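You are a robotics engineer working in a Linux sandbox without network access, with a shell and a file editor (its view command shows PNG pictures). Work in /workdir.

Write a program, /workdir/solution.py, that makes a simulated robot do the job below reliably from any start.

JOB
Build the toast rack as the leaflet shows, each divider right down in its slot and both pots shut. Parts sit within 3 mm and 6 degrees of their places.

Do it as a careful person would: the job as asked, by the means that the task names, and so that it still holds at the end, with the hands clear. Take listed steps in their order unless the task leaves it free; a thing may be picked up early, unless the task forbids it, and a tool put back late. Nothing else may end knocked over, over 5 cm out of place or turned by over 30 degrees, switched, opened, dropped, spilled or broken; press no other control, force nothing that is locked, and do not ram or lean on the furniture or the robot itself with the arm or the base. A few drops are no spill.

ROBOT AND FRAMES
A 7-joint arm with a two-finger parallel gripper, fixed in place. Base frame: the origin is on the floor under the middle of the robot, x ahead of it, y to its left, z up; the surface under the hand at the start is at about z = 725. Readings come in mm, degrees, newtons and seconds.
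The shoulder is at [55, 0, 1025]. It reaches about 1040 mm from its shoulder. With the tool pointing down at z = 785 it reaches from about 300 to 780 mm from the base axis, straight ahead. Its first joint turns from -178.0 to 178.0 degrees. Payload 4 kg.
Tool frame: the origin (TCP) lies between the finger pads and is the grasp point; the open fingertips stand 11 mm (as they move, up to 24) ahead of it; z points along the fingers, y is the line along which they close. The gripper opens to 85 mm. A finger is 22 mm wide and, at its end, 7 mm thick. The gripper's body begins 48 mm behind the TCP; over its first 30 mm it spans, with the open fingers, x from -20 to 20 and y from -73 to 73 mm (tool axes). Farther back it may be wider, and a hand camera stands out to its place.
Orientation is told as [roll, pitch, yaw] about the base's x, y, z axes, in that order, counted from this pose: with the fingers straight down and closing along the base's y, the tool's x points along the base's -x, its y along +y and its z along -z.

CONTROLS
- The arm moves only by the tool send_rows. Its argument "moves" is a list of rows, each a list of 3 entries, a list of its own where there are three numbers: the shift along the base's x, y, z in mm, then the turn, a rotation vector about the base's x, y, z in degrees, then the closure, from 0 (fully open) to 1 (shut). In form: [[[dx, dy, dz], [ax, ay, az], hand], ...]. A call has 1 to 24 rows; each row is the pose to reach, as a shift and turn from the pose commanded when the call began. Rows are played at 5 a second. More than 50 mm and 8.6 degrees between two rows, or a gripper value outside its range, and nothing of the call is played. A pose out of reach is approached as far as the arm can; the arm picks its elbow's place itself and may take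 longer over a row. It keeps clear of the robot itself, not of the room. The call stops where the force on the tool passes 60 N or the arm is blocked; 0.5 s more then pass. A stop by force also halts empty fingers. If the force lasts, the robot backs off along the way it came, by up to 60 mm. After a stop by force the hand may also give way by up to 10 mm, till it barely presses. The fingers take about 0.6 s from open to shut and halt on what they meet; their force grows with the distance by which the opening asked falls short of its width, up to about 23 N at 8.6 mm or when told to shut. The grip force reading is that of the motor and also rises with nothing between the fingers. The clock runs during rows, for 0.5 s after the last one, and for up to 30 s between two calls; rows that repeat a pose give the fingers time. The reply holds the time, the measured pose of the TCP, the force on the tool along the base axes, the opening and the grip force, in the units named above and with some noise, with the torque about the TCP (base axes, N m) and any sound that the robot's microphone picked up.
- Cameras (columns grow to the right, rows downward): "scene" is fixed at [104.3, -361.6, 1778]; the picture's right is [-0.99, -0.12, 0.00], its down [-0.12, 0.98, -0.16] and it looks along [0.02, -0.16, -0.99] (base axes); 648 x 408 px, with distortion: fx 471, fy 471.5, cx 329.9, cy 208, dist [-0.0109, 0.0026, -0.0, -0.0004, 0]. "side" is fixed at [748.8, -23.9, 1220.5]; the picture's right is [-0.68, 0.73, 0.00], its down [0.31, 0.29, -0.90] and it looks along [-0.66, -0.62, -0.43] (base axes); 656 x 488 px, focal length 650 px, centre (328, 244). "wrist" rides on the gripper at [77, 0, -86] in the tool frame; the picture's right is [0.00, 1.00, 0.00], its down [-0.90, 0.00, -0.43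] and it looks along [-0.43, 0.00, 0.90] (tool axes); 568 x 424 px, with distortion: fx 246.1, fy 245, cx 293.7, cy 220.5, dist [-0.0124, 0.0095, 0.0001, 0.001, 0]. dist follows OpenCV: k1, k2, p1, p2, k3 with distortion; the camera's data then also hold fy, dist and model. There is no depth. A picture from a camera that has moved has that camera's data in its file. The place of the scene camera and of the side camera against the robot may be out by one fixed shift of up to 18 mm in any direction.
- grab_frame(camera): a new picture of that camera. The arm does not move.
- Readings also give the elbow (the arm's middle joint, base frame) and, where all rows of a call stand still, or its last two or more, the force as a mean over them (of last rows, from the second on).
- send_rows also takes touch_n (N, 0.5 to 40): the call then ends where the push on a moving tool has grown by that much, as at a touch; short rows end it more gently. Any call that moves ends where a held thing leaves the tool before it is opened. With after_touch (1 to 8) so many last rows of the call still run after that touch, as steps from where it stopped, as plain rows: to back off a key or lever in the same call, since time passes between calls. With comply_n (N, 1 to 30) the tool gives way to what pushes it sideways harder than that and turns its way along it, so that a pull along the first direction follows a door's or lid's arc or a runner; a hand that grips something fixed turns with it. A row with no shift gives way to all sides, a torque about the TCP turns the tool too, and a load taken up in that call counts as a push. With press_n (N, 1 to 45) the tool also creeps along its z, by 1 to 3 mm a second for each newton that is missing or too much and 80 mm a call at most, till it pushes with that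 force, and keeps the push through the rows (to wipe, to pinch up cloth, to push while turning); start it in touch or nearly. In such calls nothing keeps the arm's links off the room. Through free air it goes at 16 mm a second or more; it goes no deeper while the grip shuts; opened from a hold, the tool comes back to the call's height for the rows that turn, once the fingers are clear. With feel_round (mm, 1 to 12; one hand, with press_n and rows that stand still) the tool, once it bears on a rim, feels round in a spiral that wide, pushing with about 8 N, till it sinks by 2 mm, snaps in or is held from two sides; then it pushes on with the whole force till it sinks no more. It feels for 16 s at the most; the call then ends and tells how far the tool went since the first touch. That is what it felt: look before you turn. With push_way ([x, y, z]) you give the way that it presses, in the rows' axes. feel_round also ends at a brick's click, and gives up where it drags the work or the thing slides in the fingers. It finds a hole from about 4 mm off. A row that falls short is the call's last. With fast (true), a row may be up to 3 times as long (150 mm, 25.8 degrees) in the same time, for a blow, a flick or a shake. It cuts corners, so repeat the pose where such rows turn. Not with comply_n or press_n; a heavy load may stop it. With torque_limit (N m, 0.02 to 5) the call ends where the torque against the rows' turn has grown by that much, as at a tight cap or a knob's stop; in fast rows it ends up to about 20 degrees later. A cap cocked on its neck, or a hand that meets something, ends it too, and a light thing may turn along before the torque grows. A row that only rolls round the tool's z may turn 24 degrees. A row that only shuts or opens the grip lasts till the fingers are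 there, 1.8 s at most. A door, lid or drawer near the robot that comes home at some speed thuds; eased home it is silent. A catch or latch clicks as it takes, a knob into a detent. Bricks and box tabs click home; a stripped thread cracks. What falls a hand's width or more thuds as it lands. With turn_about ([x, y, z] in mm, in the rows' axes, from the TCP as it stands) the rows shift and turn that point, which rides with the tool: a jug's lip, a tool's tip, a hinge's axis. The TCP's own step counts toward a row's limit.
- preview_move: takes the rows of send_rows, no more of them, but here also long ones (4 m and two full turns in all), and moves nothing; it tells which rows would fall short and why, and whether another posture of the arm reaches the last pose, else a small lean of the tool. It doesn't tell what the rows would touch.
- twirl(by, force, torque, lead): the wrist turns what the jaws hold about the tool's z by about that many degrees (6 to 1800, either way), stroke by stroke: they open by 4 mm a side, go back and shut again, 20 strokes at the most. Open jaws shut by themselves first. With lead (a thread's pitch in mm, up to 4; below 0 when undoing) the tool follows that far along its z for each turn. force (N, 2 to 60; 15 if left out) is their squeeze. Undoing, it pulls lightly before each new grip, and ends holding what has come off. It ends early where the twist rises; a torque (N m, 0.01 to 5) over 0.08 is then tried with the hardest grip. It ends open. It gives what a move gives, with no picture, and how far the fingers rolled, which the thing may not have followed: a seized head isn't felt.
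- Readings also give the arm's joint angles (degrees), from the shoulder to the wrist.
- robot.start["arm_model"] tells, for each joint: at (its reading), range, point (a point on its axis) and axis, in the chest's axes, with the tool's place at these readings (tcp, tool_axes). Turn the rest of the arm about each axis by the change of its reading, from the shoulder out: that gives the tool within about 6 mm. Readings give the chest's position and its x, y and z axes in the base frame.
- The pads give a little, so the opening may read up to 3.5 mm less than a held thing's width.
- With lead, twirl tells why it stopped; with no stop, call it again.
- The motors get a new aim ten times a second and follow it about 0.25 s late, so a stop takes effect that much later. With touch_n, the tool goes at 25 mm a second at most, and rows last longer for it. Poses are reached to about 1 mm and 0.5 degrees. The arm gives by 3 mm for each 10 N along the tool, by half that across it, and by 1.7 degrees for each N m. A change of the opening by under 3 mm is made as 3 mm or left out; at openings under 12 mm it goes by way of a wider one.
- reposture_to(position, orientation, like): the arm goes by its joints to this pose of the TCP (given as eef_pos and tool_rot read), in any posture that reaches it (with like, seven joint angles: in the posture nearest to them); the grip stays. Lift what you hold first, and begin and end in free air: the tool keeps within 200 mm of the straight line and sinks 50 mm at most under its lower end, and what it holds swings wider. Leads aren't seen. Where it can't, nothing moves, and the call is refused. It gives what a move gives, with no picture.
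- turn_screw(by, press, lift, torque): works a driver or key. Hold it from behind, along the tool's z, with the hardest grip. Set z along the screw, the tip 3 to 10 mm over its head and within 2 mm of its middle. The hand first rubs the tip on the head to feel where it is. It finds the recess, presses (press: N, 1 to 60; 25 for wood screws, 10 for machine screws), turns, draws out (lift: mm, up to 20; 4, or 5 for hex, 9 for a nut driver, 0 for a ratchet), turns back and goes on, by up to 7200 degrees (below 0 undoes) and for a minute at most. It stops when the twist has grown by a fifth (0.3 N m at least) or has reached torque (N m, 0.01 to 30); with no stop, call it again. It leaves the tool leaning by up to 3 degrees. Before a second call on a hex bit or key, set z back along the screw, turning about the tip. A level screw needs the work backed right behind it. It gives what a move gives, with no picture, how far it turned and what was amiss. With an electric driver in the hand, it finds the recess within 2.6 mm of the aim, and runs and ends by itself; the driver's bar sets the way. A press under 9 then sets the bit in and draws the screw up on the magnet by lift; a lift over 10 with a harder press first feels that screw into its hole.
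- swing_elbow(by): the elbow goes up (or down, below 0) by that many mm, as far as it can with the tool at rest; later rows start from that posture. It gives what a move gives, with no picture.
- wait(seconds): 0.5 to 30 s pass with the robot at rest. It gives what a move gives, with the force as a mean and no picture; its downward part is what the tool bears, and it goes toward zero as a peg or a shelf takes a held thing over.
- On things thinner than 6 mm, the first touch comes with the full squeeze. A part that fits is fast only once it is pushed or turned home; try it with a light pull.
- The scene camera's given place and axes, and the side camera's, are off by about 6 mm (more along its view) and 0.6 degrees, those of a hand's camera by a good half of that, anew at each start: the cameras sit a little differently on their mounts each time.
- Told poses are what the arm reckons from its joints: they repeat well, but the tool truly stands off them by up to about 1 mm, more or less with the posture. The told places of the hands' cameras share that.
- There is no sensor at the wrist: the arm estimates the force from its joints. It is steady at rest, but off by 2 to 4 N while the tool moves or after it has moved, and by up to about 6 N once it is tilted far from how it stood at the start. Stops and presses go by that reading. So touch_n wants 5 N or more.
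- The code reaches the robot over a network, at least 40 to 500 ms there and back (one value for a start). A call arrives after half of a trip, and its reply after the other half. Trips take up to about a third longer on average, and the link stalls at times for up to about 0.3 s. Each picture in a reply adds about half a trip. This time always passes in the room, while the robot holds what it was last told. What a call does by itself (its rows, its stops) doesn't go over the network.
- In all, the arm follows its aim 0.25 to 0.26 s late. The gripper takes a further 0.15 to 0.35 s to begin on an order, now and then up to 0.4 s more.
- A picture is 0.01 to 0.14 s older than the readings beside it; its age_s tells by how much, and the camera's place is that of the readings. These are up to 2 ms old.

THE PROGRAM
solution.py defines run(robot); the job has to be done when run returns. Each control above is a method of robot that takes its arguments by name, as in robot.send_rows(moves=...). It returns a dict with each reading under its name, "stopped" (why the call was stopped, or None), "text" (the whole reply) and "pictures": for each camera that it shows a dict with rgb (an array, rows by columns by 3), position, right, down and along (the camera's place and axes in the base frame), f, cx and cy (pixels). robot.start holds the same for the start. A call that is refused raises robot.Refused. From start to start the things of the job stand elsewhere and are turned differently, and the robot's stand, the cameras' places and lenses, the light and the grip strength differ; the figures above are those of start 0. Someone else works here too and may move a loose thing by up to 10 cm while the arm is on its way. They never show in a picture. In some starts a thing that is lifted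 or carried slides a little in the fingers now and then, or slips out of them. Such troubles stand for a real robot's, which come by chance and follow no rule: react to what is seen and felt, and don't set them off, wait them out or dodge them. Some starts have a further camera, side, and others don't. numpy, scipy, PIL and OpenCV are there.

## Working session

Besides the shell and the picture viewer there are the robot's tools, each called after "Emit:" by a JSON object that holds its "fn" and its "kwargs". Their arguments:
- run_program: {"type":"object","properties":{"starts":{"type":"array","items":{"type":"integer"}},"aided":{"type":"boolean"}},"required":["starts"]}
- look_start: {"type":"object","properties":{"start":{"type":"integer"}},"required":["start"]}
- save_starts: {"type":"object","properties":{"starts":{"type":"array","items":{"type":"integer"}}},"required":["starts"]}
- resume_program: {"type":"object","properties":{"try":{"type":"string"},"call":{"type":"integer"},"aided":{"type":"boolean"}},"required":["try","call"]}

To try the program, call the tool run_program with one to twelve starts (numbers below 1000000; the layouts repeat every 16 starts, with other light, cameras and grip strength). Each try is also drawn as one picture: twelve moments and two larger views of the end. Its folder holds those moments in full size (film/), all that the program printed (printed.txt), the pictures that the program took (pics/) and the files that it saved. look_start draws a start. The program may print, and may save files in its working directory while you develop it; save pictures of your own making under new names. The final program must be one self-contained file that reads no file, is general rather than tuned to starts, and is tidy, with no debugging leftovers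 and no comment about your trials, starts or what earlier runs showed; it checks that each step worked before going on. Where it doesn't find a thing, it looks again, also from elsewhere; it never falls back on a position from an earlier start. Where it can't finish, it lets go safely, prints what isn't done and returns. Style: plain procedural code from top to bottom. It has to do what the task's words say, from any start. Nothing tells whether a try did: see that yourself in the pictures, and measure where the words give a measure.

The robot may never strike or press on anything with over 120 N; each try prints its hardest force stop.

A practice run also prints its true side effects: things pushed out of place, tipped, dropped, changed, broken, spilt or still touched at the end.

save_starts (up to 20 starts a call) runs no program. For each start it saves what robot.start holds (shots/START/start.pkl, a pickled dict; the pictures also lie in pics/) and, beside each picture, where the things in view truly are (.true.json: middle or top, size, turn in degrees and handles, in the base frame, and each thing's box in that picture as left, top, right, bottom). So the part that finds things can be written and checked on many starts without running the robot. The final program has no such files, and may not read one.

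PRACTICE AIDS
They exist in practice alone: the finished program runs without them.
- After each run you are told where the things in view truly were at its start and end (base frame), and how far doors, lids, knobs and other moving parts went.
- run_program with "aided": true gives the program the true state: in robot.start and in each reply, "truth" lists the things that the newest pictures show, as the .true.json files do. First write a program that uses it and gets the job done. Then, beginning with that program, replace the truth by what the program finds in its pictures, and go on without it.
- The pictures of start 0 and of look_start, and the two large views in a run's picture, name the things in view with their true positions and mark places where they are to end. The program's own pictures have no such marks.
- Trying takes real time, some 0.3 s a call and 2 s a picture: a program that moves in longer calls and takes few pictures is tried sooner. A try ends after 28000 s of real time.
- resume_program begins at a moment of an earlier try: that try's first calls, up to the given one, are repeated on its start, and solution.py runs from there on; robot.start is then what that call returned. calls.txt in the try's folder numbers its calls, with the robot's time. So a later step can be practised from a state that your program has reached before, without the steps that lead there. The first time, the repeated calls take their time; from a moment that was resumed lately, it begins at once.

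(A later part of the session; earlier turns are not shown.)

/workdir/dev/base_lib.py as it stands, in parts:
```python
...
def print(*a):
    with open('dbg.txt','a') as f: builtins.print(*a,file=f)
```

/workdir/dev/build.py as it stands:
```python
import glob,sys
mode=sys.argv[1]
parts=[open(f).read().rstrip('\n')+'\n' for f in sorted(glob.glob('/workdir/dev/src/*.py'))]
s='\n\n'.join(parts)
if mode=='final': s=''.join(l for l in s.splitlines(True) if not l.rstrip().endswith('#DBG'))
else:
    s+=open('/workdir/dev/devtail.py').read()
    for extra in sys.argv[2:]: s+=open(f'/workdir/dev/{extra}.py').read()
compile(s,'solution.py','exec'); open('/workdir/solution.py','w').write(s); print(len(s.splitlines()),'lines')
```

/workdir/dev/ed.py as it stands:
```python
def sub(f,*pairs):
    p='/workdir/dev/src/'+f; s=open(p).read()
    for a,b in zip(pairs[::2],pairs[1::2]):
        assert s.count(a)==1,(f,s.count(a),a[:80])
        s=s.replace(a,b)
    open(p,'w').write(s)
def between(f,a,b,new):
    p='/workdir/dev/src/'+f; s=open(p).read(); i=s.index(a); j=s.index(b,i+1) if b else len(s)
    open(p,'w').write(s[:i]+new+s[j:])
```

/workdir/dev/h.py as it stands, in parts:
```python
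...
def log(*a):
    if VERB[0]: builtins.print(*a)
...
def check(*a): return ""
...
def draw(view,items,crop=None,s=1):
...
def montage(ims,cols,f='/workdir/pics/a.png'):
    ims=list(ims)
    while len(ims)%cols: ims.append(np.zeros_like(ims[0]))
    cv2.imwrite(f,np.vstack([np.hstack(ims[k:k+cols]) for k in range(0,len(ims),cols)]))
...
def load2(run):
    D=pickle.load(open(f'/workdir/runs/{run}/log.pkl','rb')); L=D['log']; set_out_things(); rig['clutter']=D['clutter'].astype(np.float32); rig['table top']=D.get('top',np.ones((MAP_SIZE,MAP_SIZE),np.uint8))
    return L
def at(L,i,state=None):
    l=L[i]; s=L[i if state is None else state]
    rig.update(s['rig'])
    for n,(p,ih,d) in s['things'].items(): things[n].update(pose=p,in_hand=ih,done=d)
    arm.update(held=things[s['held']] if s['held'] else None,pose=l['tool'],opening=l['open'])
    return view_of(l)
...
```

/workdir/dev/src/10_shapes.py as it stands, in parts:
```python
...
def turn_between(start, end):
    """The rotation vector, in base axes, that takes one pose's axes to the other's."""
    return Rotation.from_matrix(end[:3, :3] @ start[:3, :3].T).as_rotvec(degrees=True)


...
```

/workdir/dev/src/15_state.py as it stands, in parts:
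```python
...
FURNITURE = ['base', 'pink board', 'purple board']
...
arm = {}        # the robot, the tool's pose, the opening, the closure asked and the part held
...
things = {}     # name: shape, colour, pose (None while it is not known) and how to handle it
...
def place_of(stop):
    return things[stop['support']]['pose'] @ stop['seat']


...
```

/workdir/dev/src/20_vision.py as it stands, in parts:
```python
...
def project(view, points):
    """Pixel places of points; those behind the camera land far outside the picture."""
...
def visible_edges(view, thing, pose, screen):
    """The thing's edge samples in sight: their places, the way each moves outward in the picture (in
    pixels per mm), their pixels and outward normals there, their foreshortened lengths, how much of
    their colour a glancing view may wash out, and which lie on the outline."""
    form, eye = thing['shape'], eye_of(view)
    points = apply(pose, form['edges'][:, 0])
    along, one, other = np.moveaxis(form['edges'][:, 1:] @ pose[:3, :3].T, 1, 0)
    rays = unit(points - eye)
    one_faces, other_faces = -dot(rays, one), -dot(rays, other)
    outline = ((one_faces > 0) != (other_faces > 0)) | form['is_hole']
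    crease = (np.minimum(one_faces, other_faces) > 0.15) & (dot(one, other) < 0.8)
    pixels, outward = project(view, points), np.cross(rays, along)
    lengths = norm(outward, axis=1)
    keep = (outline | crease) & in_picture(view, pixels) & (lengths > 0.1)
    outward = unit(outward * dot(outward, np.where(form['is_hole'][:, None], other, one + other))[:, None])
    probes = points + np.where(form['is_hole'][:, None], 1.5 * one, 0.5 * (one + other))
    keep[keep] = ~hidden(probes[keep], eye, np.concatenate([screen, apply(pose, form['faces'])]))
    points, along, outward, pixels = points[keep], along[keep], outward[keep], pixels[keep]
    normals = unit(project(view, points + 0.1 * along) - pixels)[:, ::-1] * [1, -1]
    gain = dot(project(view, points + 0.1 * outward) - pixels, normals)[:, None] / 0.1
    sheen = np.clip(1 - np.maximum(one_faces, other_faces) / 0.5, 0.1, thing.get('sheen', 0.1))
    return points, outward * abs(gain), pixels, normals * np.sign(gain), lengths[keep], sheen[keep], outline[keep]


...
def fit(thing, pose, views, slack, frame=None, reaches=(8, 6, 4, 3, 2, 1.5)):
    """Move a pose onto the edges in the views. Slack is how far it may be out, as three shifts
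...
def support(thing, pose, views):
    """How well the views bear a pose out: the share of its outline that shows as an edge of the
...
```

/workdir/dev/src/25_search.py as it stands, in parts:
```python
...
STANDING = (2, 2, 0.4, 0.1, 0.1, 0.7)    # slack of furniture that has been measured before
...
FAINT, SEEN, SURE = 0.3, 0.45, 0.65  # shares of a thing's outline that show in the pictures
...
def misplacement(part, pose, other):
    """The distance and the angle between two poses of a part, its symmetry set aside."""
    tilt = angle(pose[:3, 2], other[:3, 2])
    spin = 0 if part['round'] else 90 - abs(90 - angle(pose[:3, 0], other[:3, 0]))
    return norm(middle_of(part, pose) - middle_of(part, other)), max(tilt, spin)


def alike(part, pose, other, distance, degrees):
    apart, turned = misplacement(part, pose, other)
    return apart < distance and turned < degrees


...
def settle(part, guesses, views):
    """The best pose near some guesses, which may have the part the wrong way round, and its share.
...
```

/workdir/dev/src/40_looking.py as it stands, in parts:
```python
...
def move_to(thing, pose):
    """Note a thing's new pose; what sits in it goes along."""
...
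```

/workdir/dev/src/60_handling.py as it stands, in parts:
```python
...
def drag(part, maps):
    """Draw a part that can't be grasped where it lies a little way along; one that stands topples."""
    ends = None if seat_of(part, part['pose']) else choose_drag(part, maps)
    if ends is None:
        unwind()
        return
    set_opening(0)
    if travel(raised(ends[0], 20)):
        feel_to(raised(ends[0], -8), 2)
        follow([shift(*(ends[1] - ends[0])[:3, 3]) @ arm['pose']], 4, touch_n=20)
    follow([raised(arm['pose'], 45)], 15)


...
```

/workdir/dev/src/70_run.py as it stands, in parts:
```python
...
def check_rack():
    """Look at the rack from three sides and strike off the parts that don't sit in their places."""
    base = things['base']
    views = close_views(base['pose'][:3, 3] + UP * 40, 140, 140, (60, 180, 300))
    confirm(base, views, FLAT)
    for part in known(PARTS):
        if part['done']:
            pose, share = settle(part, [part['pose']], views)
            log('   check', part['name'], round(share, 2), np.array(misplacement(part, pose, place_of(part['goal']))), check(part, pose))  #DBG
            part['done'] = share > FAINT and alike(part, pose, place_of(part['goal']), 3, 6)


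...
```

Emit:
{"fn": "run_program", "kwargs": {"starts": [0,6,13,3], "aided": true}}

```text
start 0: the program ran to its end; ended at 1277 s after 617 calls; force stops 0; side effects: none; picture: runs/015_start0/film.png
truly, at the start (base frame, mm): toast rack base middle [55.0, -612.0, 735.0], turned 80.0 degrees; brass ring handle middle [-219.0, -606.0, 800.0], turned -180.0 degrees; tall walnut divider middle [352.0, -655.0, 780.0], turned -176.0 degrees; tall walnut divider middle [256.0, -661.0, 780.0], turned -176.0 degrees; medium cherry divider middle [400.0, -652.0, 772.0], turned -176.0 degrees; medium cherry divider middle [-267.0, -607.0, 772.0], turned -180.0 degrees; low maple divider middle [304.0, -658.0, 765.0], turned -176.0 degrees; low maple divider middle [-171.0, -606.0, 765.0], turned -180.0 degrees; yellow butter pot middle [-180.0, -510.0, 751.0], turned -49.0 degrees; yellow pot lid middle [387.0, -435.0, 745.0], turned -26.0 degrees; red jam pot middle [263.0, -471.0, 751.0], turned 157.0 degrees; red pot lid middle [-114.0, -672.0, 745.0], turned 165.0 degrees; pink prep board middle [323.0, -587.0, 736.0], turned -176.0 degrees; purple prep board middle [-219.0, -536.0, 736.0], turned -180.0 degrees
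truly, at the end (base frame, mm): toast rack base middle [55.0, -612.0, 735.0], turned 80.0 degrees; brass ring handle middle [19.0, -606.0, 797.0], turned -100.0 degrees; tall walnut divider middle [23.0, -581.0, 777.0], turned 80.0 degrees; tall walnut divider middle [14.0, -631.0, 777.0], turned 80.0 degrees; medium cherry divider middle [27.0, -557.0, 769.0], turned -99.0 degrees; medium cherry divider middle [11.0, -655.0, 769.0], turned -100.0 degrees; low maple divider middle [31.0, -532.0, 762.0], turned 80.0 degrees; low maple divider middle [6.0, -680.0, 762.0], turned -100.0 degrees; yellow butter pot middle [89.0, -664.0, 754.0], turned 52.0 degrees; yellow pot lid middle [88.0, -664.0, 778.0], turned -68.0 degrees; red jam pot middle [104.0, -575.0, 754.0], turned -166.0 degrees; red pot lid middle [104.0, -575.0, 778.0], turned 178.0 degrees; purple prep board middle [-220.0, -536.0, 736.0], turned -180.0 degrees; pink prep board middle [323.0, -587.0, 736.0], turned -176.0 degrees
The toast rack is built.

start 6: the program ran to its end; ended at 934 s after 478 calls; force stops 0; side effects: none; picture: runs/015_start6/film.png
truly, at the start (base frame, mm): toast rack base middle [91.0, -476.0, 735.0], turned -13.0 degrees; brass ring handle middle [-188.0, -655.0, 800.0], turned -179.0 degrees; tall walnut divider middle [400.0, -615.0, 780.0], turned -171.0 degrees; tall walnut divider middle [305.0, -630.0, 780.0], turned -171.0 degrees; medium cherry divider middle [447.0, -607.0, 772.0], turned -171.0 degrees; medium cherry divider middle [-236.0, -655.0, 772.0], turned -179.0 degrees; low maple divider middle [352.0, -622.0, 765.0], turned -171.0 degrees; low maple divider middle [-140.0, -654.0, 765.0], turned -179.0 degrees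; yellow butter pot middle [-122.0, -533.0, 751.0], turned 127.0 degrees; yellow pot lid middle [345.0, -394.0, 744.0], turned -77.0 degrees; red jam pot middle [314.0, -523.0, 751.0], turned 60.0 degrees; red pot lid middle [-106.0, -442.0, 745.0], turned -28.0 degrees; purple prep board middle [-188.0, -585.0, 736.0], turned -179.0 degrees; yellow beaker middle [-400.0, -635.0, 769.0], turned 180.0 degrees
truly, at the end (base frame, mm): toast rack base middle [91.0, -476.0, 735.0], turned -13.0 degrees; brass ring handle middle [99.0, -440.0, 797.0], turned -13.0 degrees; tall walnut divider middle [124.0, -446.0, 777.0], turned -13.0 degrees; tall walnut divider middle [75.0, -435.0, 777.0], turned -13.0 degrees; medium cherry divider middle [148.0, -452.0, 769.0], turned -13.0 degrees; medium cherry divider middle [50.0, -429.0, 769.0], turned -13.0 degrees; low maple divider middle [173.0, -457.0, 762.0], turned -13.0 degrees; low maple divider middle [26.0, -424.0, 762.0], turned 166.0 degrees; yellow butter pot middle [38.0, -507.0, 754.0], turned 142.0 degrees; yellow pot lid middle [39.0, -506.0, 778.0], turned -128.0 degrees; red jam pot middle [125.0, -528.0, 754.0], turned 41.0 degrees; red pot lid middle [125.0, -528.0, 778.0], turned -6.0 degrees; pink prep board middle [365.0, -549.0, 736.0], turned -171.0 degrees; purple prep board middle [-188.0, -585.0, 736.0], turned -179.0 degrees
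The toast rack is built.

start 13: the program ran to its end; ended at 1185 s after 643 calls; force stops 0; side effects: none; picture: runs/015_start13/film.png
truly, at the start (base frame, mm): toast rack base middle [37.0, -608.0, 735.0], turned 91.0 degrees; brass ring handle middle [-220.0, -611.0, 800.0], turned -172.0 degrees; tall walnut divider middle [325.0, -593.0, 780.0], turned 174.0 degrees; tall walnut divider middle [230.0, -583.0, 780.0], turned 174.0 degrees; medium cherry divider middle [373.0, -598.0, 772.0], turned 174.0 degrees; medium cherry divider middle [-267.0, -617.0, 772.0], turned -172.0 degrees; low maple divider middle [278.0, -588.0, 765.0], turned 174.0 degrees; low maple divider middle [-172.0, -604.0, 765.0], turned -172.0 degrees; yellow butter pot middle [-241.0, -475.0, 751.0], turned -61.0 degrees; yellow pot lid middle [353.0, -425.0, 745.0], turned 67.0 degrees; red jam pot middle [272.0, -413.0, 751.0], turned 150.0 degrees; red pot lid middle [-169.0, -369.0, 742.0], turned -148.0 degrees; pink prep board middle [309.0, -521.0, 736.0], turned 174.0 degrees; purple prep board middle [-229.0, -541.0, 736.0], turned -172.0 degrees; toast rack leaflet middle [-55.0, -827.0, 858.0], turned -180.0 degrees
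truly, at the end (base frame, mm): toast rack base middle [37.0, -608.0, 735.0], turned 91.0 degrees; brass ring handle middle [1.0, -608.0, 797.0], turned -89.0 degrees; tall walnut divider middle [1.0, -633.0, 777.0], turned 91.0 degrees; tall walnut divider middle [0.0, -583.0, 777.0], turned -89.0 degrees; medium cherry divider middle [0.0, -558.0, 769.0], turned 91.0 degrees; medium cherry divider middle [2.0, -658.0, 769.0], turned -88.0 degrees; low maple divider middle [0.0, -533.0, 762.0], turned 91.0 degrees; low maple divider middle [2.0, -683.0, 762.0], turned -89.0 degrees; yellow butter pot middle [80.0, -651.0, 754.0], turned 54.0 degrees; yellow pot lid middle [80.0, -651.0, 778.0], turned 32.0 degrees; red jam pot middle [79.0, -563.0, 754.0], turned -168.0 degrees; red pot lid middle [78.0, -563.0, 778.0], turned 163.0 degrees; pink prep board middle [309.0, -521.0, 736.0], turned 174.0 degrees; purple prep board middle [-229.0, -541.0, 736.0], turned -172.0 degrees; toast rack leaflet middle [-55.0, -827.0, 858.0], turned -180.0 degrees
Not done: yellow lid.

start 3: the program ran to its end; ended at 1006 s after 520 calls; force stops 0; side effects: none; picture: runs/015_start3/film.png
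truly, at the start (base frame, mm): toast rack base middle [20.0, -574.0, 735.0], turned 88.0 degrees; brass ring handle middle [-240.0, -611.0, 800.0], turned -179.0 degrees; tall walnut divider middle [313.0, -578.0, 780.0], turned -172.0 degrees; tall walnut divider middle [218.0, -592.0, 780.0], turned -172.0 degrees; medium cherry divider middle [361.0, -572.0, 772.0], turned -172.0 degrees; medium cherry divider middle [-288.0, -612.0, 772.0], turned -179.0 degrees; low maple divider middle [266.0, -585.0, 765.0], turned -172.0 degrees; low maple divider middle [-192.0, -610.0, 765.0], turned -179.0 degrees; yellow butter pot middle [-170.0, -537.0, 751.0], turned -71.0 degrees; yellow pot lid middle [202.0, -363.0, 743.0], turned -79.0 degrees; red jam pot middle [214.0, -488.0, 751.0], turned 18.0 degrees; red pot lid middle [-365.0, -426.0, 742.0], turned 110.0 degrees; purple prep board middle [-242.0, -541.0, 736.0], turned -179.0 degrees
truly, at the end (base frame, mm): toast rack base middle [20.0, -574.0, 735.0], turned 88.0 degrees; brass ring handle middle [-16.0, -573.0, 797.0], turned 88.0 degrees; tall walnut divider middle [-16.0, -548.0, 777.0], turned 88.0 degrees; tall walnut divider middle [-17.0, -598.0, 777.0], turned -92.0 degrees; medium cherry divider middle [-14.0, -523.0, 769.0], turned 88.0 degrees; medium cherry divider middle [-18.0, -623.0, 769.0], turned 88.0 degrees; low maple divider middle [-13.0, -498.0, 762.0], turned 88.0 degrees; low maple divider middle [-19.0, -648.0, 762.0], turned -92.0 degrees; yellow butter pot middle [60.0, -621.0, 754.0], turned 25.0 degrees; yellow pot lid middle [60.0, -621.0, 778.0], turned -30.0 degrees; red jam pot middle [64.0, -531.0, 754.0], turned 78.0 degrees; red pot lid middle [64.0, -531.0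, 778.0], turned 154.0 degrees; pink prep board middle [280.0, -512.0, 736.0], turned -172.0 degrees; purple prep board middle [-242.0, -541.0, 736.0], turned -179.0 degrees
The toast rack is built.
```

```bash
cd /workdir/dev; python sm.py 015; for s in 0 6 13 3; do echo == $s; grep -E -B3 -A6 "   drag" /workdir/runs/015_start$s/dbg.txt | grep -E "inspect|drag|halt" | cut -c1-175; done
```

```text
015_start0  |8:H HALT(drop) ABANDON0.0 ;10 HALT(short) UNW i.79 |19:LTD HALT(drop) ABANDON0.0 ;21 i.82 L-0.7 |34:RTD L-0.3 |39:LMD L-0.2 |43:RMD CHAOS ABANDON0.0 ;45 i.86 ;54 i.79 SPARE L0.5 ;60 i.71 L-0.1 |67:LLD s SPARE L0.8 ;72 i.84 CHAOS ABANDON0.0 ;77 i.78 |86:RLD L-0.1 |90:YP i.8 ;94 i.03 i.81 s L0.7 |104:RP i.84 L0.0 |112:YL i.74 L1.4 |119:RL i.7 L1.6 real 1263 cpu 137
015_start3  |8:H CHAOS ABANDON0.0 ;10 i.76 UNW ;19 i.76 s L-1.1 |26:LTD CHAOS ABANDON0.0 ;28 i.83 ;37 i.83 SPARE s L0.7 ;43 i.76 s L0.3 |50:RTD L0.1 |54:LMD L0.4 |58:RMD L-0.5 |62:LLD L0.3 |66:RLD s L-0.4 |70:YP i.69 L0.6 |77:RP i.81 L0.6 |84:YL i.8 L1.7 |92:RL i.8 L2.0 real 1029 cpu 124
015_start6  |8:H L0.1 |12:LTD CHAOS ABANDON0.0 ;14 i.89 ;23 i.88 SPARE L1.2 ;28 i.8 L-0.3 |35:RTD L-0.5 |39:LMD L-0.3 |43:RMD CHAOS ABANDON0.0 ;45 i.72 |54:LLD s L0.6 |58:RLD L0.2 |63:YP i.77 L0.4 |70:RP i.79 L0.1 |77:YL i.7 L1.9 |84:RL i.65 L1.0 real 965 cpu 113
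015_start13  |8:H L0.1 |12:LTD CHAOS ABANDON0.0 ;14 i.86 ;23 i.85 SPARE s L-1.5 ;29 i.72 L0.1 |36:RTD CHAOS ABANDON0.0 ;38 i.85 ;47 i.83 s L-0.5 |54:LMD L-4.9 |58:RMD L-0.9 |64:LLD L-4.0 |69:RLD L-0.3 |73:YP i.77 L0.8 |81:RP i.89 L0.2 |88:YL i.77 L1.3 |97:RL i.81 s L0.3 |107:YL i.72 L1.3 ;118 i.7 L1.4 real 1259 cpu 165
== 0
[54]    inspect right medium divider [  15.4 -555.   770.7] [-0.8  0.1  0.5] 0.86 <[ 0.4 -0.   0.7] t58:58>
[54]    drag 375.0 120 [  15.1 -554.9  804.5] [  0.  -0. 180.]
[54]    halt 531.1 stopped in row 13: the force on the tool changed by as much  [-0.1 -0.8  9.3] [-1.4, -0.1, 1.5] 
[57]    inspect right medium divider [   9.6 -546.8  772.5] [-0.9  0.2  0.3] 0.79 <[-0.4  0.2  0.5] t74:74>
== 6
[23]    inspect left tall divider [ 176.4 -627.   728.6] [-0.7 -0.7  0. ] 0.89 <[0.4 0.  0.6] t90:90>
[23]    drag 366.4 180 [ 177.4 -626.6  731.6] [  0.   0. 180.]
[23]    halt 231.0 stopped in row 15: the force on the tool changed by as much  [ 0.6 -0.7  7.1] [-0.5, 1.2, -0.1] 
[26]    inspect left tall divider [ 168.4 -628.4  728.8] [-0.7 -0.7  0. ] 0.88 <[ 0.4 -0.4  0.8] t90:90>
== 13
[23]    inspect left tall divider [ 342.1 -534.2  745.7] [ 0.1  1.  -0.2] 0.86 <[ 0.1 -0.2 -0.3] t104:104>
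[23]    drag 379.2 120 [ 341.7 -534.3  748.8] [  0.   0. 180.]
[23]    halt 219.2 stopped in row 13: the force on the tool changed by as much  [ 0.4 -0.3 10.6] [-1.2, 1.6, -0.9] 
[26]    inspect left tall divider [ 342.  -534.   745.6] [ 0.1  1.  -0.2] 0.85 <[ 0.  -0.  -0.4] t104:104>
[47]    inspect right tall divider [  52.1 -525.   747.5] [ 0.6  0.8 -0. ] 0.85 <[ 0.1  0.  -0.5] t90:90>
[47]    drag 367.5 90 [  51.2 -525.5  750.5] [  0.  -0. 180.]
[47]    halt 458.3 stopped in row 13: the force on the tool changed by as much  [-0.   0.2  7.9] [0.2, 0.6, 0.4] 
[50]    inspect right tall divider [  52.  -525.2  747.2] [ 0.6  0.8 -0. ] 0.83 <[ 0.  -0.2 -0.8] t90:90>
== 3
[37]    inspect left tall divider [  50.7 -530.7  748.3] [ 0.6  0.8 -0. ] 0.83 <[-0.3  1.3  0.3] t90:90>
[37]    drag 370.1 90 [  49.8 -531.2  751.3] [-0. -0. 90.]
[37]    halt 360.3 stopped in row 14: the force on the tool changed by as much  [-0.2 -0.3  6.2] [0.3, 0.9, 1.0] 
[40]    inspect left tall divider [  50.8 -530.8  748.3] [0.6 0.8 0. ] 0.83 <[-0.2  1.2  0.3] t90:90>
```

```bash
cd /workdir/dev && grep -n "" /workdir/runs/015_start13/dbg.txt | sed -n '/-- yellow lid/,$p' | grep -v "search\|confirm p" | cut -c1-190 | head -90
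```

```text
207:[88] -- yellow lid False
208:[91]    inspect yellow lid [ 353.3 -425.3  745.1] [0. 0. 1.] 0.77 <[ 0.3 -0.3  0.1] t0:0>
209:[91]    grasps yellow lid False 204 [0. 0. 0. 0.]
210:[91]    grasp 0.0 4 [ -0.   0. 174.] 36
211:[92]    confirm yellow lid [-0.1  0.2  0. ] [-0.1  0.   0. ] 0.79 <[ 0.5 -0.2  0.2] t0:0>
212:[92]    gripped 16.1 16 [-0.1 -0.3 -0.3]
213:[92]    place 0.0 yellow pot [ 0.   0.  29.5] [0. 0. 1.] [  0.1   0.  178.7]
214:[93]    grip 0.7 0.72 36 35 [0.1 0.1 0. ] [-0.1  0.2  0. ] | [ 0.4  0.1 -0.2] [-0.1  0.1  0. ] <[-0.6 -0.4 -0.6] t0:0> <[-0.7 -0.6 -0.3] t0:0>
215:[93]    confirm base [ 3.2  0.1 -0.1] [ 0.  -0.  -0.1] 0.74 <[-0.2  2.9 -0.8] t0:0>
216:[93]    confirm yellow pot [-0.7  0.7 -0. ] [ 0. -0.  0.] 0.57 <[-1.2  1.6 -0.9] t0:0>
217:[94]    grip 0.68 0.68 25 26 [ 0.2  0.1 -0. ] [-0.1  0.3  0. ] | [ 0.7  0.1 -0.7] [-0.1  0.2  0. ] <[-0.3 -0.8 -0.4] t0:0> <[-0.3 -1.2  0.3] t0:0>
218:[94]    confirm base [ 0.8  0.  -0. ] [ 0. -0.  0.] 0.68 <[-0.2  3.6 -0.9] t0:0>
219:[95]    grip 0.69 0.69 27 27 [ 0.2  0.1 -0. ] [-0.1  0.4  0. ] | [ 0.8  0.1 -0.8] [0.  0.2 0. ] <[-0.5 -0.8 -0.5] t0:0> <[-0.4 -1.3  0.3] t0:0>
220:[95]    confirm base [ 0.  -0.1 -0. ] [ 0.   0.  -0.1] 0.52 <[-0.1  3.7 -0.9] t0:0>
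221:[96]    grip 0.73 0.71 29 28 [0.2 0.1 0. ] [-0.1  0.4  0. ] | [ 0.7  0.1 -0.6] [-0.1  0.1  0. ] <[-0.3 -0.8  0.1] t0:0> <[-0.4 -1.2  0.6] t0:0>
222:[96]    confirm base [-0.2 -0.1 -0.1] [ 0. -0.  0.] 0.53 <[-0.   3.5 -0.9] t0:0>
223:[96]    halt 889.8 stopped in row 9: the force on the tool changed by as much a [ 0.7 -0.9 11.3] [-0.4, -0.5, 1.0] 
224:[96]    lowered 1.3 [ 0.7 -0.9] 16.1
225:[97]    home 0.72 33 35 <[-0.4  1.1 -1.1] t0:0> <[-0.3  0.6 -0.2] t0:0>
226:[97] -- red lid False
227:[100]    inspect red lid [-169.5 -369.1  741.8] [-0.   0.3  1. ] 0.81 <[-0.5 -0.1 -0.2] t18:18>
228:[100]    grasps red lid False 195 [0.2 0.2 0.2 0.2]
229:[100]    grasp 0.2 3 [ -7.5  -0.9 218.8] 36
230:[101]    confirm red lid [ 0.2 -0.1  0.3] [-0.1 -0.1  0. ] 0.78 <[-0.6 -0.2  0.1] t18:18>
231:[101]    gripped 16.1 16 [ 0.1  0.3 -0.3]
232:[101]    place 0.1 red pot [ 0.   0.  29.5] [0. 0. 1.] [  7.3  -7.  133.4]
233:[102]    grip 0.69 0.73 47 61 [0.2 0.  0.2] [-0.1  0.2  0. ] | [ 1.3 -0.   2.4] [-0.2 -6.4  0.1] <[-0.9 -1.   0.5] t0:7> <[ 0.9  0.8 -1.6] t7:7>
234:[102]    confirm base [-3.2 -0.2 -0.2] [0.  0.  0.1] 0.61 <[ 0.2  0.3 -1.2] t0:0>
235:[102]    confirm red pot [ 0.2 -0.1 -0. ] [-0.  0. -0.] 0.8 <[-0.1  0.9 -1.1] t0:0>
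236:[103]    grip 0.75 0.78 45 46 [1.4 0.  2.2] [-0.3 -6.7  0.1] | [2.3 0.  0.8] [-0.4 -6.8  0.2] <[ 1.1  0.4 -1.4] t0:1> <[ 0.3 -0.3 -0. ] t0:1>
237:[103]    confirm base [-0.3 -0.  -0. ] [ 0.  -0.   0.1] 0.65 <[ 0.2 -0.  -1.2] t0:0>
238:[103]    halt 950.9 stopped in row 10: the force on the tool changed by as much  [ 0.2 -0.6 10.3] [-0.1, 1.4, 0.2] 
239:[103]    lowered 0.3 [ 0.2 -0.6] 16.1
240:[104]    home 0.74 49 50 <[ 1.   0.3 -1.2] t0:0> <[ 0.9  0.  -0.8] t0:0>
241:[107]    confirm base [-0.2  0.   0.1] [-0.   0.  -0.2] 0.7 <[ 0.2 -0.2 -1.1] t0:0>
242:[107]    check handle 0.81 [0.5 0.2] <[-0.7 -0.5 -1.5] t0:0>
243:[107]    check left tall divider 0.81 [0.5 0.1] <[-0.2 -0.4 -1.3] t0:0>
244:[107]    check right tall divider 0.82 [0.5 0.4] <[-0.  -0.5 -1.3] t0:0>
245:[107]    check left medium divider 0.86 [0.3 0.5] <[-0.7 -0.6 -0.9] t0:0>
246:[107]    check right medium divider 0.85 [0.3 0.3] <[ 0.  -0.6 -0.7] t0:0>
247:[107]    check left low divider 0.83 [0.1 0.2] <[-0.3 -0.7 -1.5] t0:0>
248:[107]    check right low divider 0.88 [0.2 0.2] <[-0.6 -0.6 -1.3] t0:0>
249:[107]    check yellow pot 0.4 [0.7 0. ] <[-1.1 -0.9 -1.2] t0:0>
250:[107]    check red pot 0.62 [0.1 0.1] <[-0.3  0.4 -1. ] t0:0>
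251:[107]    check yellow lid 0.76 [3.  0.1] <[-0.3 -0.   0.4] t0:0>
252:[107]    check red lid 0.68 [1. 0.] <[ 0.4 -0.5 -0.6] t0:0>
253:[107] -- yellow lid False
254:[110]    inspect yellow lid [  79.9 -650.9  778.1] [-0.  0.  1.] 0.72 <[-0.1  0.1  0.1] t0:0>
255:[110]    grasps yellow lid False 112 [0. 0. 0. 0.]
256:[110]    grasp 0.0 4 [ -0.1  -0.2 186. ] 36
257:[111]    confirm yellow lid [-0.2  0.1  0.1] [ 0.1  0.1 -0. ] 0.79 <[-0.3  0.2  0.2] t0:0>
258:[111]    gripped 16.1 16 [-0.   0.1 -0.1]
259:[111]    place 0.0 yellow pot [ 0.   0.  29.5] [0. 0. 1.] [  0.2  -0.  178.8]
260:[112]    grip 0.66 0.68 35 36 [0.  0.1 0. ] [-0.1 -0.1  0. ] | [ 0.1  0.1 -0. ] [-0.1 -0.1  0. ] <[-0.8 -0.2  0. ] t0:0> <[-0.8 -0.3  0. ] t0:0>
261:[112]    confirm base [3.7 0.4 0.1] [-0.   0.  -0.1] 0.72 <[-0.2  3.5 -1.1] t0:0>
262:[112]    confirm yellow pot [-0.1 -0.3 -0. ] [ 0. -0. -0.] 0.53 <[-0.9  1.1 -1.1] t0:0>
263:[113]    grip 0.71 0.72 31 31 [ 0.1  0.  -0. ] [-0.1  0.2 -0. ] | [ 0.7  0.1 -0.7] [-0.   0.  -0.1] <[-0.5 -0.2  0.2] t0:0> <[-0.5 -0.6  0.8] t0:0>
264:[113]    confirm base [ 0.  -0.   0.1] [-0.  0. -0.] 0.5 <[-0.2  3.5 -1. ] t0:0>
265:[114]    grip 0.69 0.7 32 31 [ 0.1  0.1 -0. ] [-0.1  0.1  0. ] | [ 0.7  0.1 -1. ] [-0.1  0.2  0. ] <[-0.4  0.1 -0.4] t1:1> <[-0.5 -0.5  0.5] t1:1>
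266:[114]    confirm base [ 0.2 -0.1  0. ] [-0.  0. -0.] 0.55 <[-0.   3.7 -1. ] t0:0>
267:[114]    halt 1046.2 stopped in row 9: the force on the tool changed by as much a [ 0.5 -0.5 11.3] [0.1, 0.7, 0.4] 
268:[114]    lowered 1.3 [ 0.5 -0.5] 16.1
269:[115]    home 0.72 32 34 <[-0.4  0.1 -1.1] t0:0> <[-0.2 -0.8  0.3] t0:0>
270:[118]    confirm base [-4.3 -0.3 -0.1] [-0.  0.  0.] 0.66 <[ 0.3 -0.6 -1.1] t0:0>
271:[118]    check handle 0.8 [0.6 0.3] <[-0.6 -0.7 -1.5] t0:0>
272:[118]    check left tall divider 0.76 [0.5 0.4] <[-0.2 -0.8 -1.3] t0:0>
273:[118]    check right tall divider 0.81 [0.6 0.5] <[ 0.1 -0.7 -1.3] t0:0>
274:[118]    check left medium divider 0.85 [0.4 0.5] <[-0.7 -0.8 -0.9] t0:0>
275:[118]    check right medium divider 0.83 [0.3 0.5] <[ 0.2 -0.9 -0.8] t0:0>
276:[118]    check left low divider 0.78 [0.1 0.6] <[-0.2 -1.1 -1.4] t0:0>
277:[118]    check right low divider 0.84 [0.4 0.2] <[-0.4 -0.8 -1.3] t0:0>
278:[118]    check yellow pot 0.4 [1. 0.] <[ 0.2 -1.  -1.1] t0:0>
279:[118]    check red pot 0.6 [0.1 0.1] <[-0.3 -0.  -1. ] t0:0>
280:[118]    check yellow lid 0.75 [3.4 0.2] <[-0.2 -0.9  0.3] t0:0>
281:[118]    check red lid 0.67 [0.9 0. ] <[ 0.5 -0.8 -0.7] t0:0>
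282:[118] -- yellow lid False
283:[121]    inspect yellow lid [  79.8 -650.7  778.2] [-0.  0.  1.] 0.7 <[-0.2 -0.7  0.2] t0:0>
284:[121]    grasps yellow lid False 108 [0. 0. 0. 0.]
285:[121]    grasp 0.0 4 [ -0.   -0.5 177.8] 36
286:[122]    confirm yellow lid [ 0.   0.2 -0. ] [0.  0.3 0. ] 0.73 <[-0.1 -0.5  0.2] t0:0>
287:[122]    gripped 15.6 16 [ 0.3 -0.3  0.2]
288:[122]    place 0.0 yellow pot [ 0.   0.  29.5] [0. 0. 1.] [  0.2  -0.  178.7]
289:[123]    grip 0.68 0.65 38 38 [ 0.   0.1 -0.1] [-0.1  0.2  0. ] | [ 0.2  0.1 -0.4] [-0.1  0.3  0. ] <[-0.2  0.1  0.1] t0:0> <[-0.3 -0.   0.4] t0:0>
290:[123]    confirm base [3.8 0.6 0.1] [-0.  0. -0.] 0.75 <[-0.4  3.2 -1. ] t0:0>
291:[123]    confirm yellow pot [-0.5 -0.1 -0. ] [0. 0. 0.] 0.58 <[-0.9  0.4 -1.1] t0:0>
292:[124]    grip 0.73 0.7 34 34 [ 0.1  0.1 -0.1] [-0.1  0.4  0. ] | [ 0.7  0.1 -1.1] [-0.1  0.4  0. ] <[-0.7  0.2 -0.2] t0:0> <[-0.7 -0.4  0.8] t0:0>
293:[124]    confirm base [ 0.6 -0.1  0.1] [-0.   0.  -0.1] 0.69 <[-0.3  3.9 -0.9] t0:0>
294:[124]    halt 1139.1 stopped in row 9: the force on the tool changed by as much a [ 0.1 -0.5 11.4] [0.5, 0.2, 1.0] 
295:[124]    lowered 1.4 [ 0.1 -0.5] 15.6
296:[125]    home 0.69 30 31 <[-0.8  0.9 -1. ] t0:0> <[-0.7  0.1  0.8] t0:0>
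```

```bash
cd /workdir/dev && export OMP_NUM_THREADS=1 OPENBLAS_NUM_THREADS=1 && cat > t17.py <<'E'
from h import *
L=load2('015_start13'); v=at(L,93); b=things['base']; p0=b['pose']; p1=fit(b,p0,[v],STANDING,reaches=(6,4,3,2,1.5))
print(support(b,p0,[v]),support(b,p1,[v]),support(b,fit(b,p0,[v],STANDING,reaches=(3,2,1.5)),[v]))
montage([draw(v,[(b,p)],s=2)[:700,100:1000] for p in (p0,p1)],2)
E
python t17.py
```

```text
(np.float64(0.37357537641972516), np.float64(-5.793173281888363)) (np.float64(0.7382262102527347), np.float64(16.59824224136317)) (np.float64(0.41198856933269057), np.float64(-2.203089926378089))
```

View /workdir/pics/a.png

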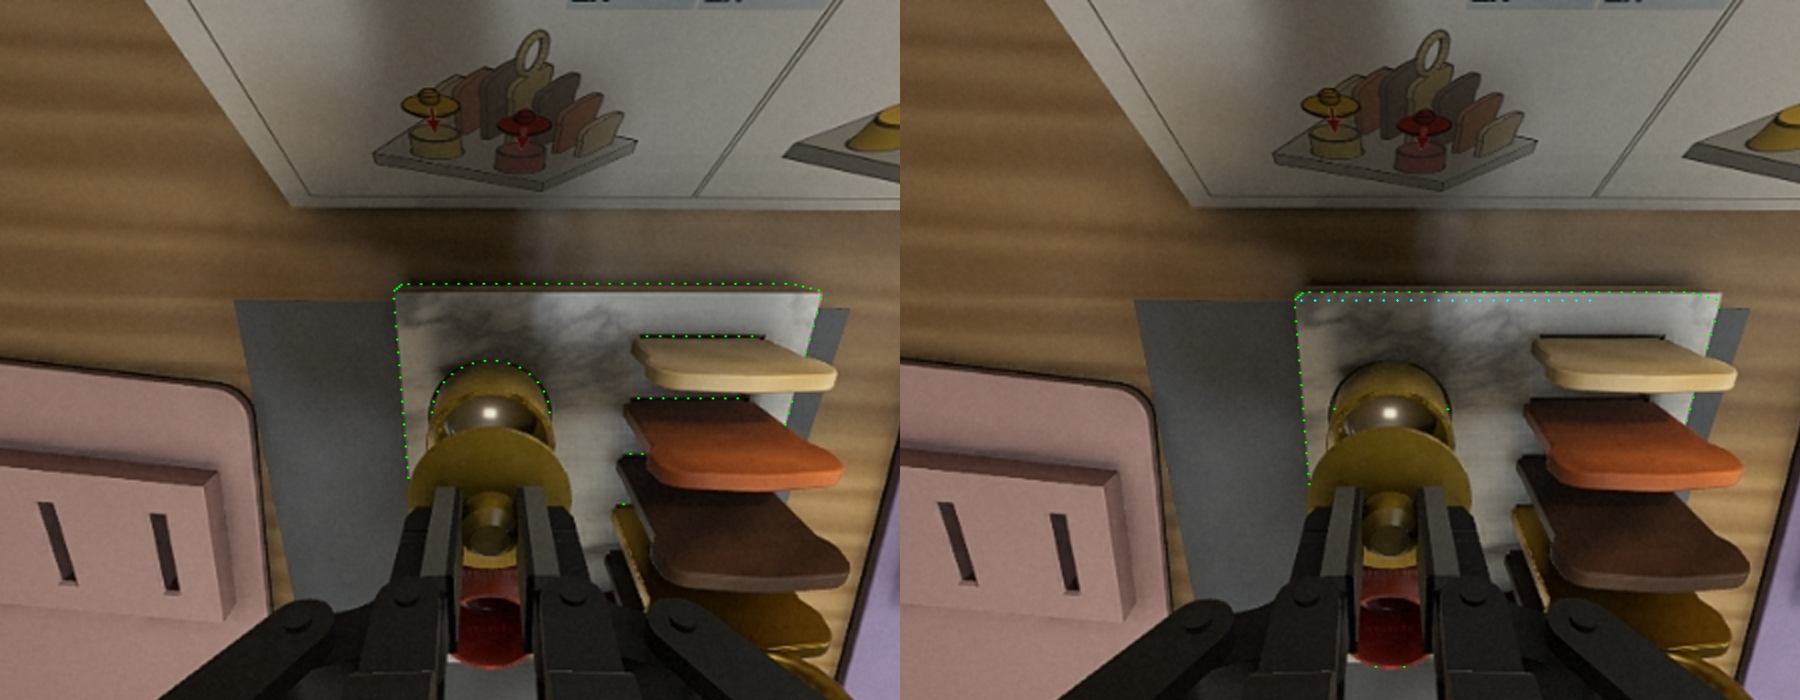

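```bash
cd /workdir/dev && export OMP_NUM_THREADS=1 OPENBLAS_NUM_THREADS=1 && cat > t18.py <<'E'
from h import *
import re
_ve=visible_edges; MODE=[0]
def visible_edges(view,thing,pose,screen):
    r=list(_ve(view,thing,pose,screen))
    if MODE[0] and 'top' in thing: r[-1]=np.ones_like(r[-1])
    return r
import h; h.visible_edges=visible_edges
for run in sys.argv[1:]:
    L=load2(run); T=open(f'/workdir/runs/{run}/dbg.txt').read(); res={}
    at(L,9); P0={n:things[n]['pose'] for n in FURNITURE}
    for m in re.finditer(r'\[(\d+)\]    confirm (base|pink board|purple board)',T):
        i=int(m[1]); n=m[2]
        if len(re.findall(r'\[%d\]    confirm (base|pink board|purple board)'%i,T))>1 or i>=len(L)-1 or f'[{i}]    check' in T: continue
        v=at(L,i); b=things[n]; move_to(b,P0[n])
        for mode in (0,1):
            MODE[0]=mode
            p=fit(b,P0[n],[v],STANDING,reaches=(6,4,3,2,1.5)); res.setdefault((n=='base',mode),[]).append((norm((p-P0[n])[:2,3]),support(b,p,[v])[0],norm(turn_between(p,P0[n]))))
    print(run,' | '.join(f"{k[0]:d}{k[1]} n{len(r)} med{np.median(np.array(r)[:,0]):.1f} top{np.sort(np.array(r)[:,0])[-3:].round(1)} a{np.array(r)[:,2].max():.1f} s{np.array(r)[:,1].min():.2f}" for k,r in sorted(res.items())),flush=True)
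E
(python t18.py 015_start13 015_start0 015_start3 015_start6 013_start1 013_start2 013_start4 > /tmp/a.txt & python t18.py 013_start5 013_start11 014_start7 014_start8 014_start9 014_start10 > /tmp/b.txt; wait); cat /tmp/a.txt /tmp/b.txt
```

```text
015_start13 00 n10 med1.1 top[1.3 1.4 1.5] a0.2 s0.81 | 01 n10 med1.0 top[1.3 1.4 1.5] a0.2 s0.81 | 10 n33 med0.7 top[3.2 3.6 3.7] a0.5 s0.40 | 11 n33 med0.6 top[1.  1.2 2.3] a0.9 s0.42
015_start0 00 n13 med1.0 top[1.1 1.4 1.7] a0.3 s0.79 | 01 n13 med0.9 top[1.1 1.1 1.4] a0.3 s0.79 | 10 n21 med0.4 top[0.6 0.7 0.9] a0.3 s0.57 | 11 n21 med0.4 top[0.6 0.7 0.9] a0.3 s0.67
015_start3 00 n10 med0.9 top[1.5 1.7 1.9] a0.3 s0.75 | 01 n10 med0.9 top[1.4 1.7 1.9] a0.3 s0.71 | 10 n24 med0.8 top[1.1 1.3 1.4] a0.5 s0.54 | 11 n24 med0.8 top[1.1 1.3 1.5] a0.3 s0.59
015_start6 00 n7 med0.7 top[1.5 1.8 2. ] a0.7 s0.74 | 01 n7 med0.7 top[1.5 1.8 2. ] a0.7 s0.74 | 10 n21 med0.4 top[0.6 0.6 0.6] a0.2 s0.45 | 11 n21 med0.4 top[0.5 0.6 0.6] a0.2 s0.54
013_start1 00 n7 med1.1 top[1.7 1.8 3. ] a0.3 s0.77 | 01 n7 med0.8 top[1.1 1.7 1.8] a0.3 s0.71 | 10 n35 med0.5 top[1.8 1.8 1.9] a0.3 s0.47 | 11 n35 med0.5 top[1.6 1.7 1.7] a0.3 s0.51
013_start2 00 n7 med0.8 top[0.8 1.  1.1] a0.4 s0.79 | 01 n7 med0.8 top[0.8 1.  1.1] a0.4 s0.79 | 10 n27 med0.3 top[0.7 0.8 0.8] a0.2 s0.62 | 11 n27 med0.3 top[0.6 0.7 0.8] a0.2 s0.62
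013_start4 00 n7 med0.8 top[1.1 1.7 2.4] a0.1 s0.81 | 01 n7 med0.7 top[0.8 1.1 1.7] a0.1 s0.73 | 10 n28 med0.4 top[1.2 1.3 1.4] a0.3 s0.57 | 11 n28 med0.4 top[0.6 0.8 1.1] a0.3 s0.52
013_start5 00 n7 med0.9 top[1.8 2.1 3.2] a0.2 s0.79 | 01 n7 med0.9 top[1.8 2.1 2.4] a0.4 s0.76 | 10 n31 med0.8 top[2.1 2.1 2.3] a0.3 s0.50 | 11 n31 med0.8 top[1.9 2.  2.2] a0.3 s0.57
013_start11 00 n13 med0.7 top[1.5 2.1 2.8] a0.2 s0.74 | 01 n13 med0.7 top[1.5 2.1 2.2] a0.4 s0.74 | 10 n24 med0.6 top[0.8 0.9 1. ] a0.2 s0.53 | 11 n24 med0.7 top[0.9 0.9 1. ] a0.2 s0.60
014_start7 00 n7 med1.5 top[1.8 1.9 1.9] a0.2 s0.81 | 01 n7 med1.5 top[1.8 1.9 1.9] a0.2 s0.81 | 10 n26 med0.6 top[1.  1.1 1.3] a0.3 s0.62 | 11 n26 med0.6 top[0.8 0.8 1.1] a0.3 s0.61
014_start8 00 n7 med1.7 top[2.2 2.4 3.9] a0.9 s0.65 | 01 n7 med1.7 top[2.2 2.2 2.4] a0.9 s0.65 | 10 n28 med1.0 top[2.1 2.2 2.2] a0.4 s0.52 | 11 n28 med1.0 top[2.  2.2 2.2] a0.4 s0.54
014_start9 00 n12 med1.8 top[2.1 2.3 3.7] a0.5 s0.76 | 01 n12 med1.8 top[1.9 2.1 2.3] a0.5 s0.74 | 10 n25 med0.6 top[0.8 1.1 1.2] a0.2 s0.55 | 11 n25 med0.6 top[0.8 1.1 1.2] a0.2 s0.61
014_start10 00 n11 med2.2 top[2.4 2.4 3.2] a0.2 s0.67 | 01 n11 med2.2 top[2.4 2.4 3.2] a0.2 s0.70 | 10 n21 med0.3 top[0.6 0.6 0.8] a0.3 s0.54 | 11 n21 med0.3 top[0.6 0.6 0.6] a0.3 s0.54
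```

```bash
cd /workdir/dev && export OMP_NUM_THREADS=1 OPENBLAS_NUM_THREADS=1 && python - <<'E'
from ed import *
sub('20_vision.py','''    pixels, outward = project(view, points), np.cross(rays, along)
''','''    outline |= crease & ('top' in thing)    # the sides of the base and the boards may be lost in shade
    pixels, outward = project(view, points), np.cross(rays, along)
''')
sub('60_handling.py',"@ arm['pose']], 4, touch_n=20)","@ arm['pose']], 3, press_n=10, push_way=[0, 0, -1])")
sub('70_run.py','''            pose, share = settle(part, [part['pose']], views)
            log('   check', part['name'], round(share, 2), np.array(misplacement(part, pose, place_of(part['goal']))), check(part, pose))  #DBG
            part['done'] = share > FAINT and alike(part, pose, place_of(part['goal']), 3, 6)
''','''            part['pose'], share = settle(part, [part['pose']], views)
            log('   check', part['name'], round(share, 2), np.array(misplacement(part, part['pose'], place_of(part['goal']))), check(part, part['pose']))  #DBG
            part['done'] = share > FAINT and alike(part, part['pose'], place_of(part['goal']), 3, 6)
''')
E
cat t7.py; (time python t7.py 0) 2>&1 | cut -c1-260 | tail -30
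```

```text
from h import *
VERB[0]=int(sys.argv[1]); ims=[]; G={}
for run in R9:
    L=load(run); V=[l['view'] for l in L[1:]]; S=V[:6]; t0=time.time()
    rig['middle']=np.array([t for t in L[0]['truth'] if t['name']=='toast rack base'][0]['centre'])+[60,-40,0]
    out=run
    for n in FURNITURE[1:]:
        t=things[n]; t['pose']=find_flat(t,S,500); out+=' | '+err(t,t['pose'],L)
    t=things['pink board']; balance_colours(t,V); calibrate(t,S)
    rig['middle']=(things['pink board']['pose'][:3,3]+things['purple board']['pose'][:3,3])/2
    b=things['base']; b['pose']=find_flat(b,S,220); out+=' | '+err(b,b['pose'],L)
    if b["pose"] is None: print(out); continue
    out+=f" s{support(b,b['pose'],S)[0]:.2f}"
    balance_colours(b,V); calibrate(b,V); out+=' '+err(b,b['pose'],L)+f" s{support(b,b['pose'],S)[0]:.2f} z{rig['table']:.1f}"
    for n in FURNITURE[1:]:
        t=things[n]; t['pose'][2,3]=rig['table']; t['pose']=fit(t,t['pose'],V,FLAT); out+=' | '+err(t,t['pose'],L)
    print(out,round(time.time()-t0,1)); out='      '; t0=time.time()
    for n in PARTS[:7]:
        t=things[n]; t['pose'],sh=in_slots(t,V); out+=f" | {err(t,t['pose'],L)} s{sh:.2f}"
    print(out,round(time.time()-t0,1)); out='      '; t0=time.time()
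    for n in PARTS[7:]:
        t=things[n]; F=anywhere(t,V); t['pose'],sh=F[0]; out+=f" | {err(t,t['pose'],L)} s{sh:.2f} ({len(F)})"
    print(out,round(time.time()-t0,1)); rig['table top'],rig['clutter']=map_table(V)
    H=obstacles(3)-rig['table']; im=cv2.applyColorMap(np.clip(H+10,0,255).astype(np.uint8),cv2.COLORMAP_TURBO)
    ims.append(cv2.resize(im[:600,150:1100],None,fx=.45,fy=.45,interpolation=cv2.INTER_AREA)); G[run]=(dict(rig,clutter=rig['clutter'].astype(np.float16)),{n:t['pose'] for n,t in things.items()})
montage(ims,4); pickle.dump(G,open('g9.pkl','wb'))
       | 1.0/y-0/t0:0 s0.73 | 0.3/y-0/t0:0 s0.82 | 0.5/y-0/t0:0 s0.81 | 0.7/y-0/t0:0 s0.83 | 1.0/y-0/t0:0 s0.75 | 1.0/y-0/t0:0 s0.78 | 0.5/y-0/t0:0 s0.66 2.7
       | 0.6/t0:0 s0.80 (2) | 1.4/t0:0 s0.64 (2) | 1.0/t22:23 s0.73 (1) | 0.8/t19:19 s0.56 (1) 12.0
009_start36 | 3.1/y-1 | 5.7/y-0 | 0.8/y-0 s0.86 1.2/y-0 s0.86 z725.7 | 0.8/y-0 | 1.5/y0 5.0
       | 0.6/y0/t0:0 s0.70 | 1.1/y-0/t0:0 s0.90 | 0.9/y-0/t0:0 s0.78 | 1.0/y-0/t0:0 s0.85 | 1.4/y0/t0:0 s0.84 | 0.9/y-0/t0:0 s0.83 | 0.9/y0/t0:0 s0.72 2.3
       | 0.5/t3:0 s0.72 (3) | 1.9/t0:0 s0.63 (2) | 0.3/t25:25 s0.69 (2) | 1.1/t0:0 s0.65 (1) 16.7
009_start37 | 3.3/y1 | 5.0/y1 | 4.3/y0 s0.75 1.2/y0 s0.85 z725.1 | 1.2/y1 | 0.7/y0 5.3
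       | 1.1/y0/t0:0 s0.70 | 1.4/y1/t0:0 s0.83 | 1.1/y1/t0:0 s0.79 | 1.7/y1/t0:0 s0.86 | 0.7/y0/t0:0 s0.78 | 1.3/y1/t0:0 s0.78 | 0.9/y0/t0:0 s0.77 2.7
       | 1.0/t0:0 s0.63 (3) | 2.3/t0:0 s0.65 (2) | 1.5/t1:0 s0.73 (2) | 0.7/t0:0 s0.62 (1) 15.9
009_start39 | 3.0/y-0 | 3.6/y0 | 1.2/y-0 s0.74 1.8/y-0 s0.75 z725.7 | 1.3/y-0 | 1.9/y0 5.7
       | 1.3/y0/t0:0 s0.74 | 1.1/y-0/t0:0 s0.86 | 0.9/y-0/t0:0 s0.85 | 1.0/y-0/t0:0 s0.86 | 1.3/y0/t0:0 s0.75 | 1.0/y-0/t0:0 s0.84 | 0.8/y0/t0:0 s0.68 2.6
       | 1.4/t0:0 s0.56 (3) | 2.0/t7:0 s0.61 (2) | 1.5/t0:0 s0.71 (2) | 1.8/t20:20 s0.79 (1) 15.6
009_start40 | 2.7/y0 | 1.5/y0 | 2.9/y-0 s0.82 0.6/y-0 s0.80 z725.2 | 1.0/y0 | 0.6/y0 4.5
       | 1.5/y0/t0:0 s0.79 | 0.9/y0/t0:0 s0.86 | 0.8/y0/t0:0 s0.84 | 0.8/y0/t0:0 s0.90 | 1.1/y0/t0:0 s0.78 | 0.8/y0/t0:0 s0.86 | 1.0/y0/t0:0 s0.59 2.5
       | 2.2/t0:0 s0.62 (2) | 2.2/t5:0 s0.67 (2) | 0.6/t20:20 s0.77 (1) | 0.2/t20:20 s0.79 (1) 14.0
009_start43 | 3.6/y-0 | 3.9/y0 | 2.6/y-0 s0.87 1.5/y-0 s0.88 z725.4 | 1.6/y-0 | 0.9/y0 5.4
       | 1.3/y0/t0:0 s0.75 | 1.3/y-0/t0:0 s0.87 | 1.1/y-0/t0:0 s0.86 | 0.9/y0/t0:0 s0.91 | 1.4/y-0/t0:0 s0.80 | 1.6/y-0/t0:0 s0.83 | 1.0/y0/t0:0 s0.78 2.5
       | 0.7/t16:15 s0.81 (2) | 1.4/t0:0 s0.80 (2) | 1.7/t0:0 s0.67 (1) | 0.5/t24:24 s0.71 (1) 13.6
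009_start45 | 4.3/y-0 | 5.9/y-0 | 1.4/y-0 s0.88 0.5/y-0 s0.89 z724.9 | 0.8/y-0 | 0.8/y0 5.0
       | 1.1/y0/t0:0 s0.76 | 1.0/y-0/t0:0 s0.86 | 1.1/y-0/t0:0 s0.84 | 0.6/y-0/t0:0 s0.90 | 0.7/y0/t0:0 s0.75 | 1.1/y-0/t0:0 s0.89 | 0.9/y0/t0:0 s0.83 2.5
       | 1.0/t3:0 s0.62 (4) | 1.8/t3:0 s0.64 (2) | 0.9/t0:0 s0.74 (3) | 0.5/t18:18 s0.72 (1) 19.2
009_start46 | 2.4/y0 | 3.7/y1 | 3.5/y1 s0.83 0.4/y0 s0.85 z725.2 | 1.1/y0 | 0.9/y0 5.1
       | 0.7/y0/t0:0 s0.75 | 1.0/y0/t0:0 s0.88 | 0.9/y0/t0:0 s0.83 | 1.1/y0/t0:0 s0.85 | 1.1/y0/t0:0 s0.84 | 0.9/y0/t0:0 s0.89 | 0.7/y0/t0:0 s0.81 3.1
       | 2.3/t0:0 s0.67 (3) | 1.7/t5:0 s0.70 (2) | 1.2/t20:20 s0.80 (2) | 0.8/t0:0 s0.72 (1) 16.2
009_start47 | 1.5/y-0 | 1.4/y-0 | 2.2/y-0 s0.88 1.1/y0 s0.88 z725.3 | 0.7/y-0 | 0.9/y0 4.6
       | 0.8/y0/t0:0 s0.78 | 1.0/y-0/t0:0 s0.91 | 0.9/y-0/t0:0 s0.83 | 0.9/y0/t0:0 s0.90 | 1.2/y-0/t0:0 s0.85 | 1.5/y-0/t0:0 s0.80 | 0.4/y0/t0:0 s0.80 2.5
       | 0.8/t15:15 s0.85 (3) | 1.0/t0:0 s0.66 (2) | 1.2/t20:20 s0.76 (2) | 0.6/t0:0 s0.72 (1) 15.0

real	4m52.877s
user	4m53.188s
sys	0m3.349s
```

```bash
cd /workdir/dev && python build.py dev x_drag
```

```text
1598 lines
```

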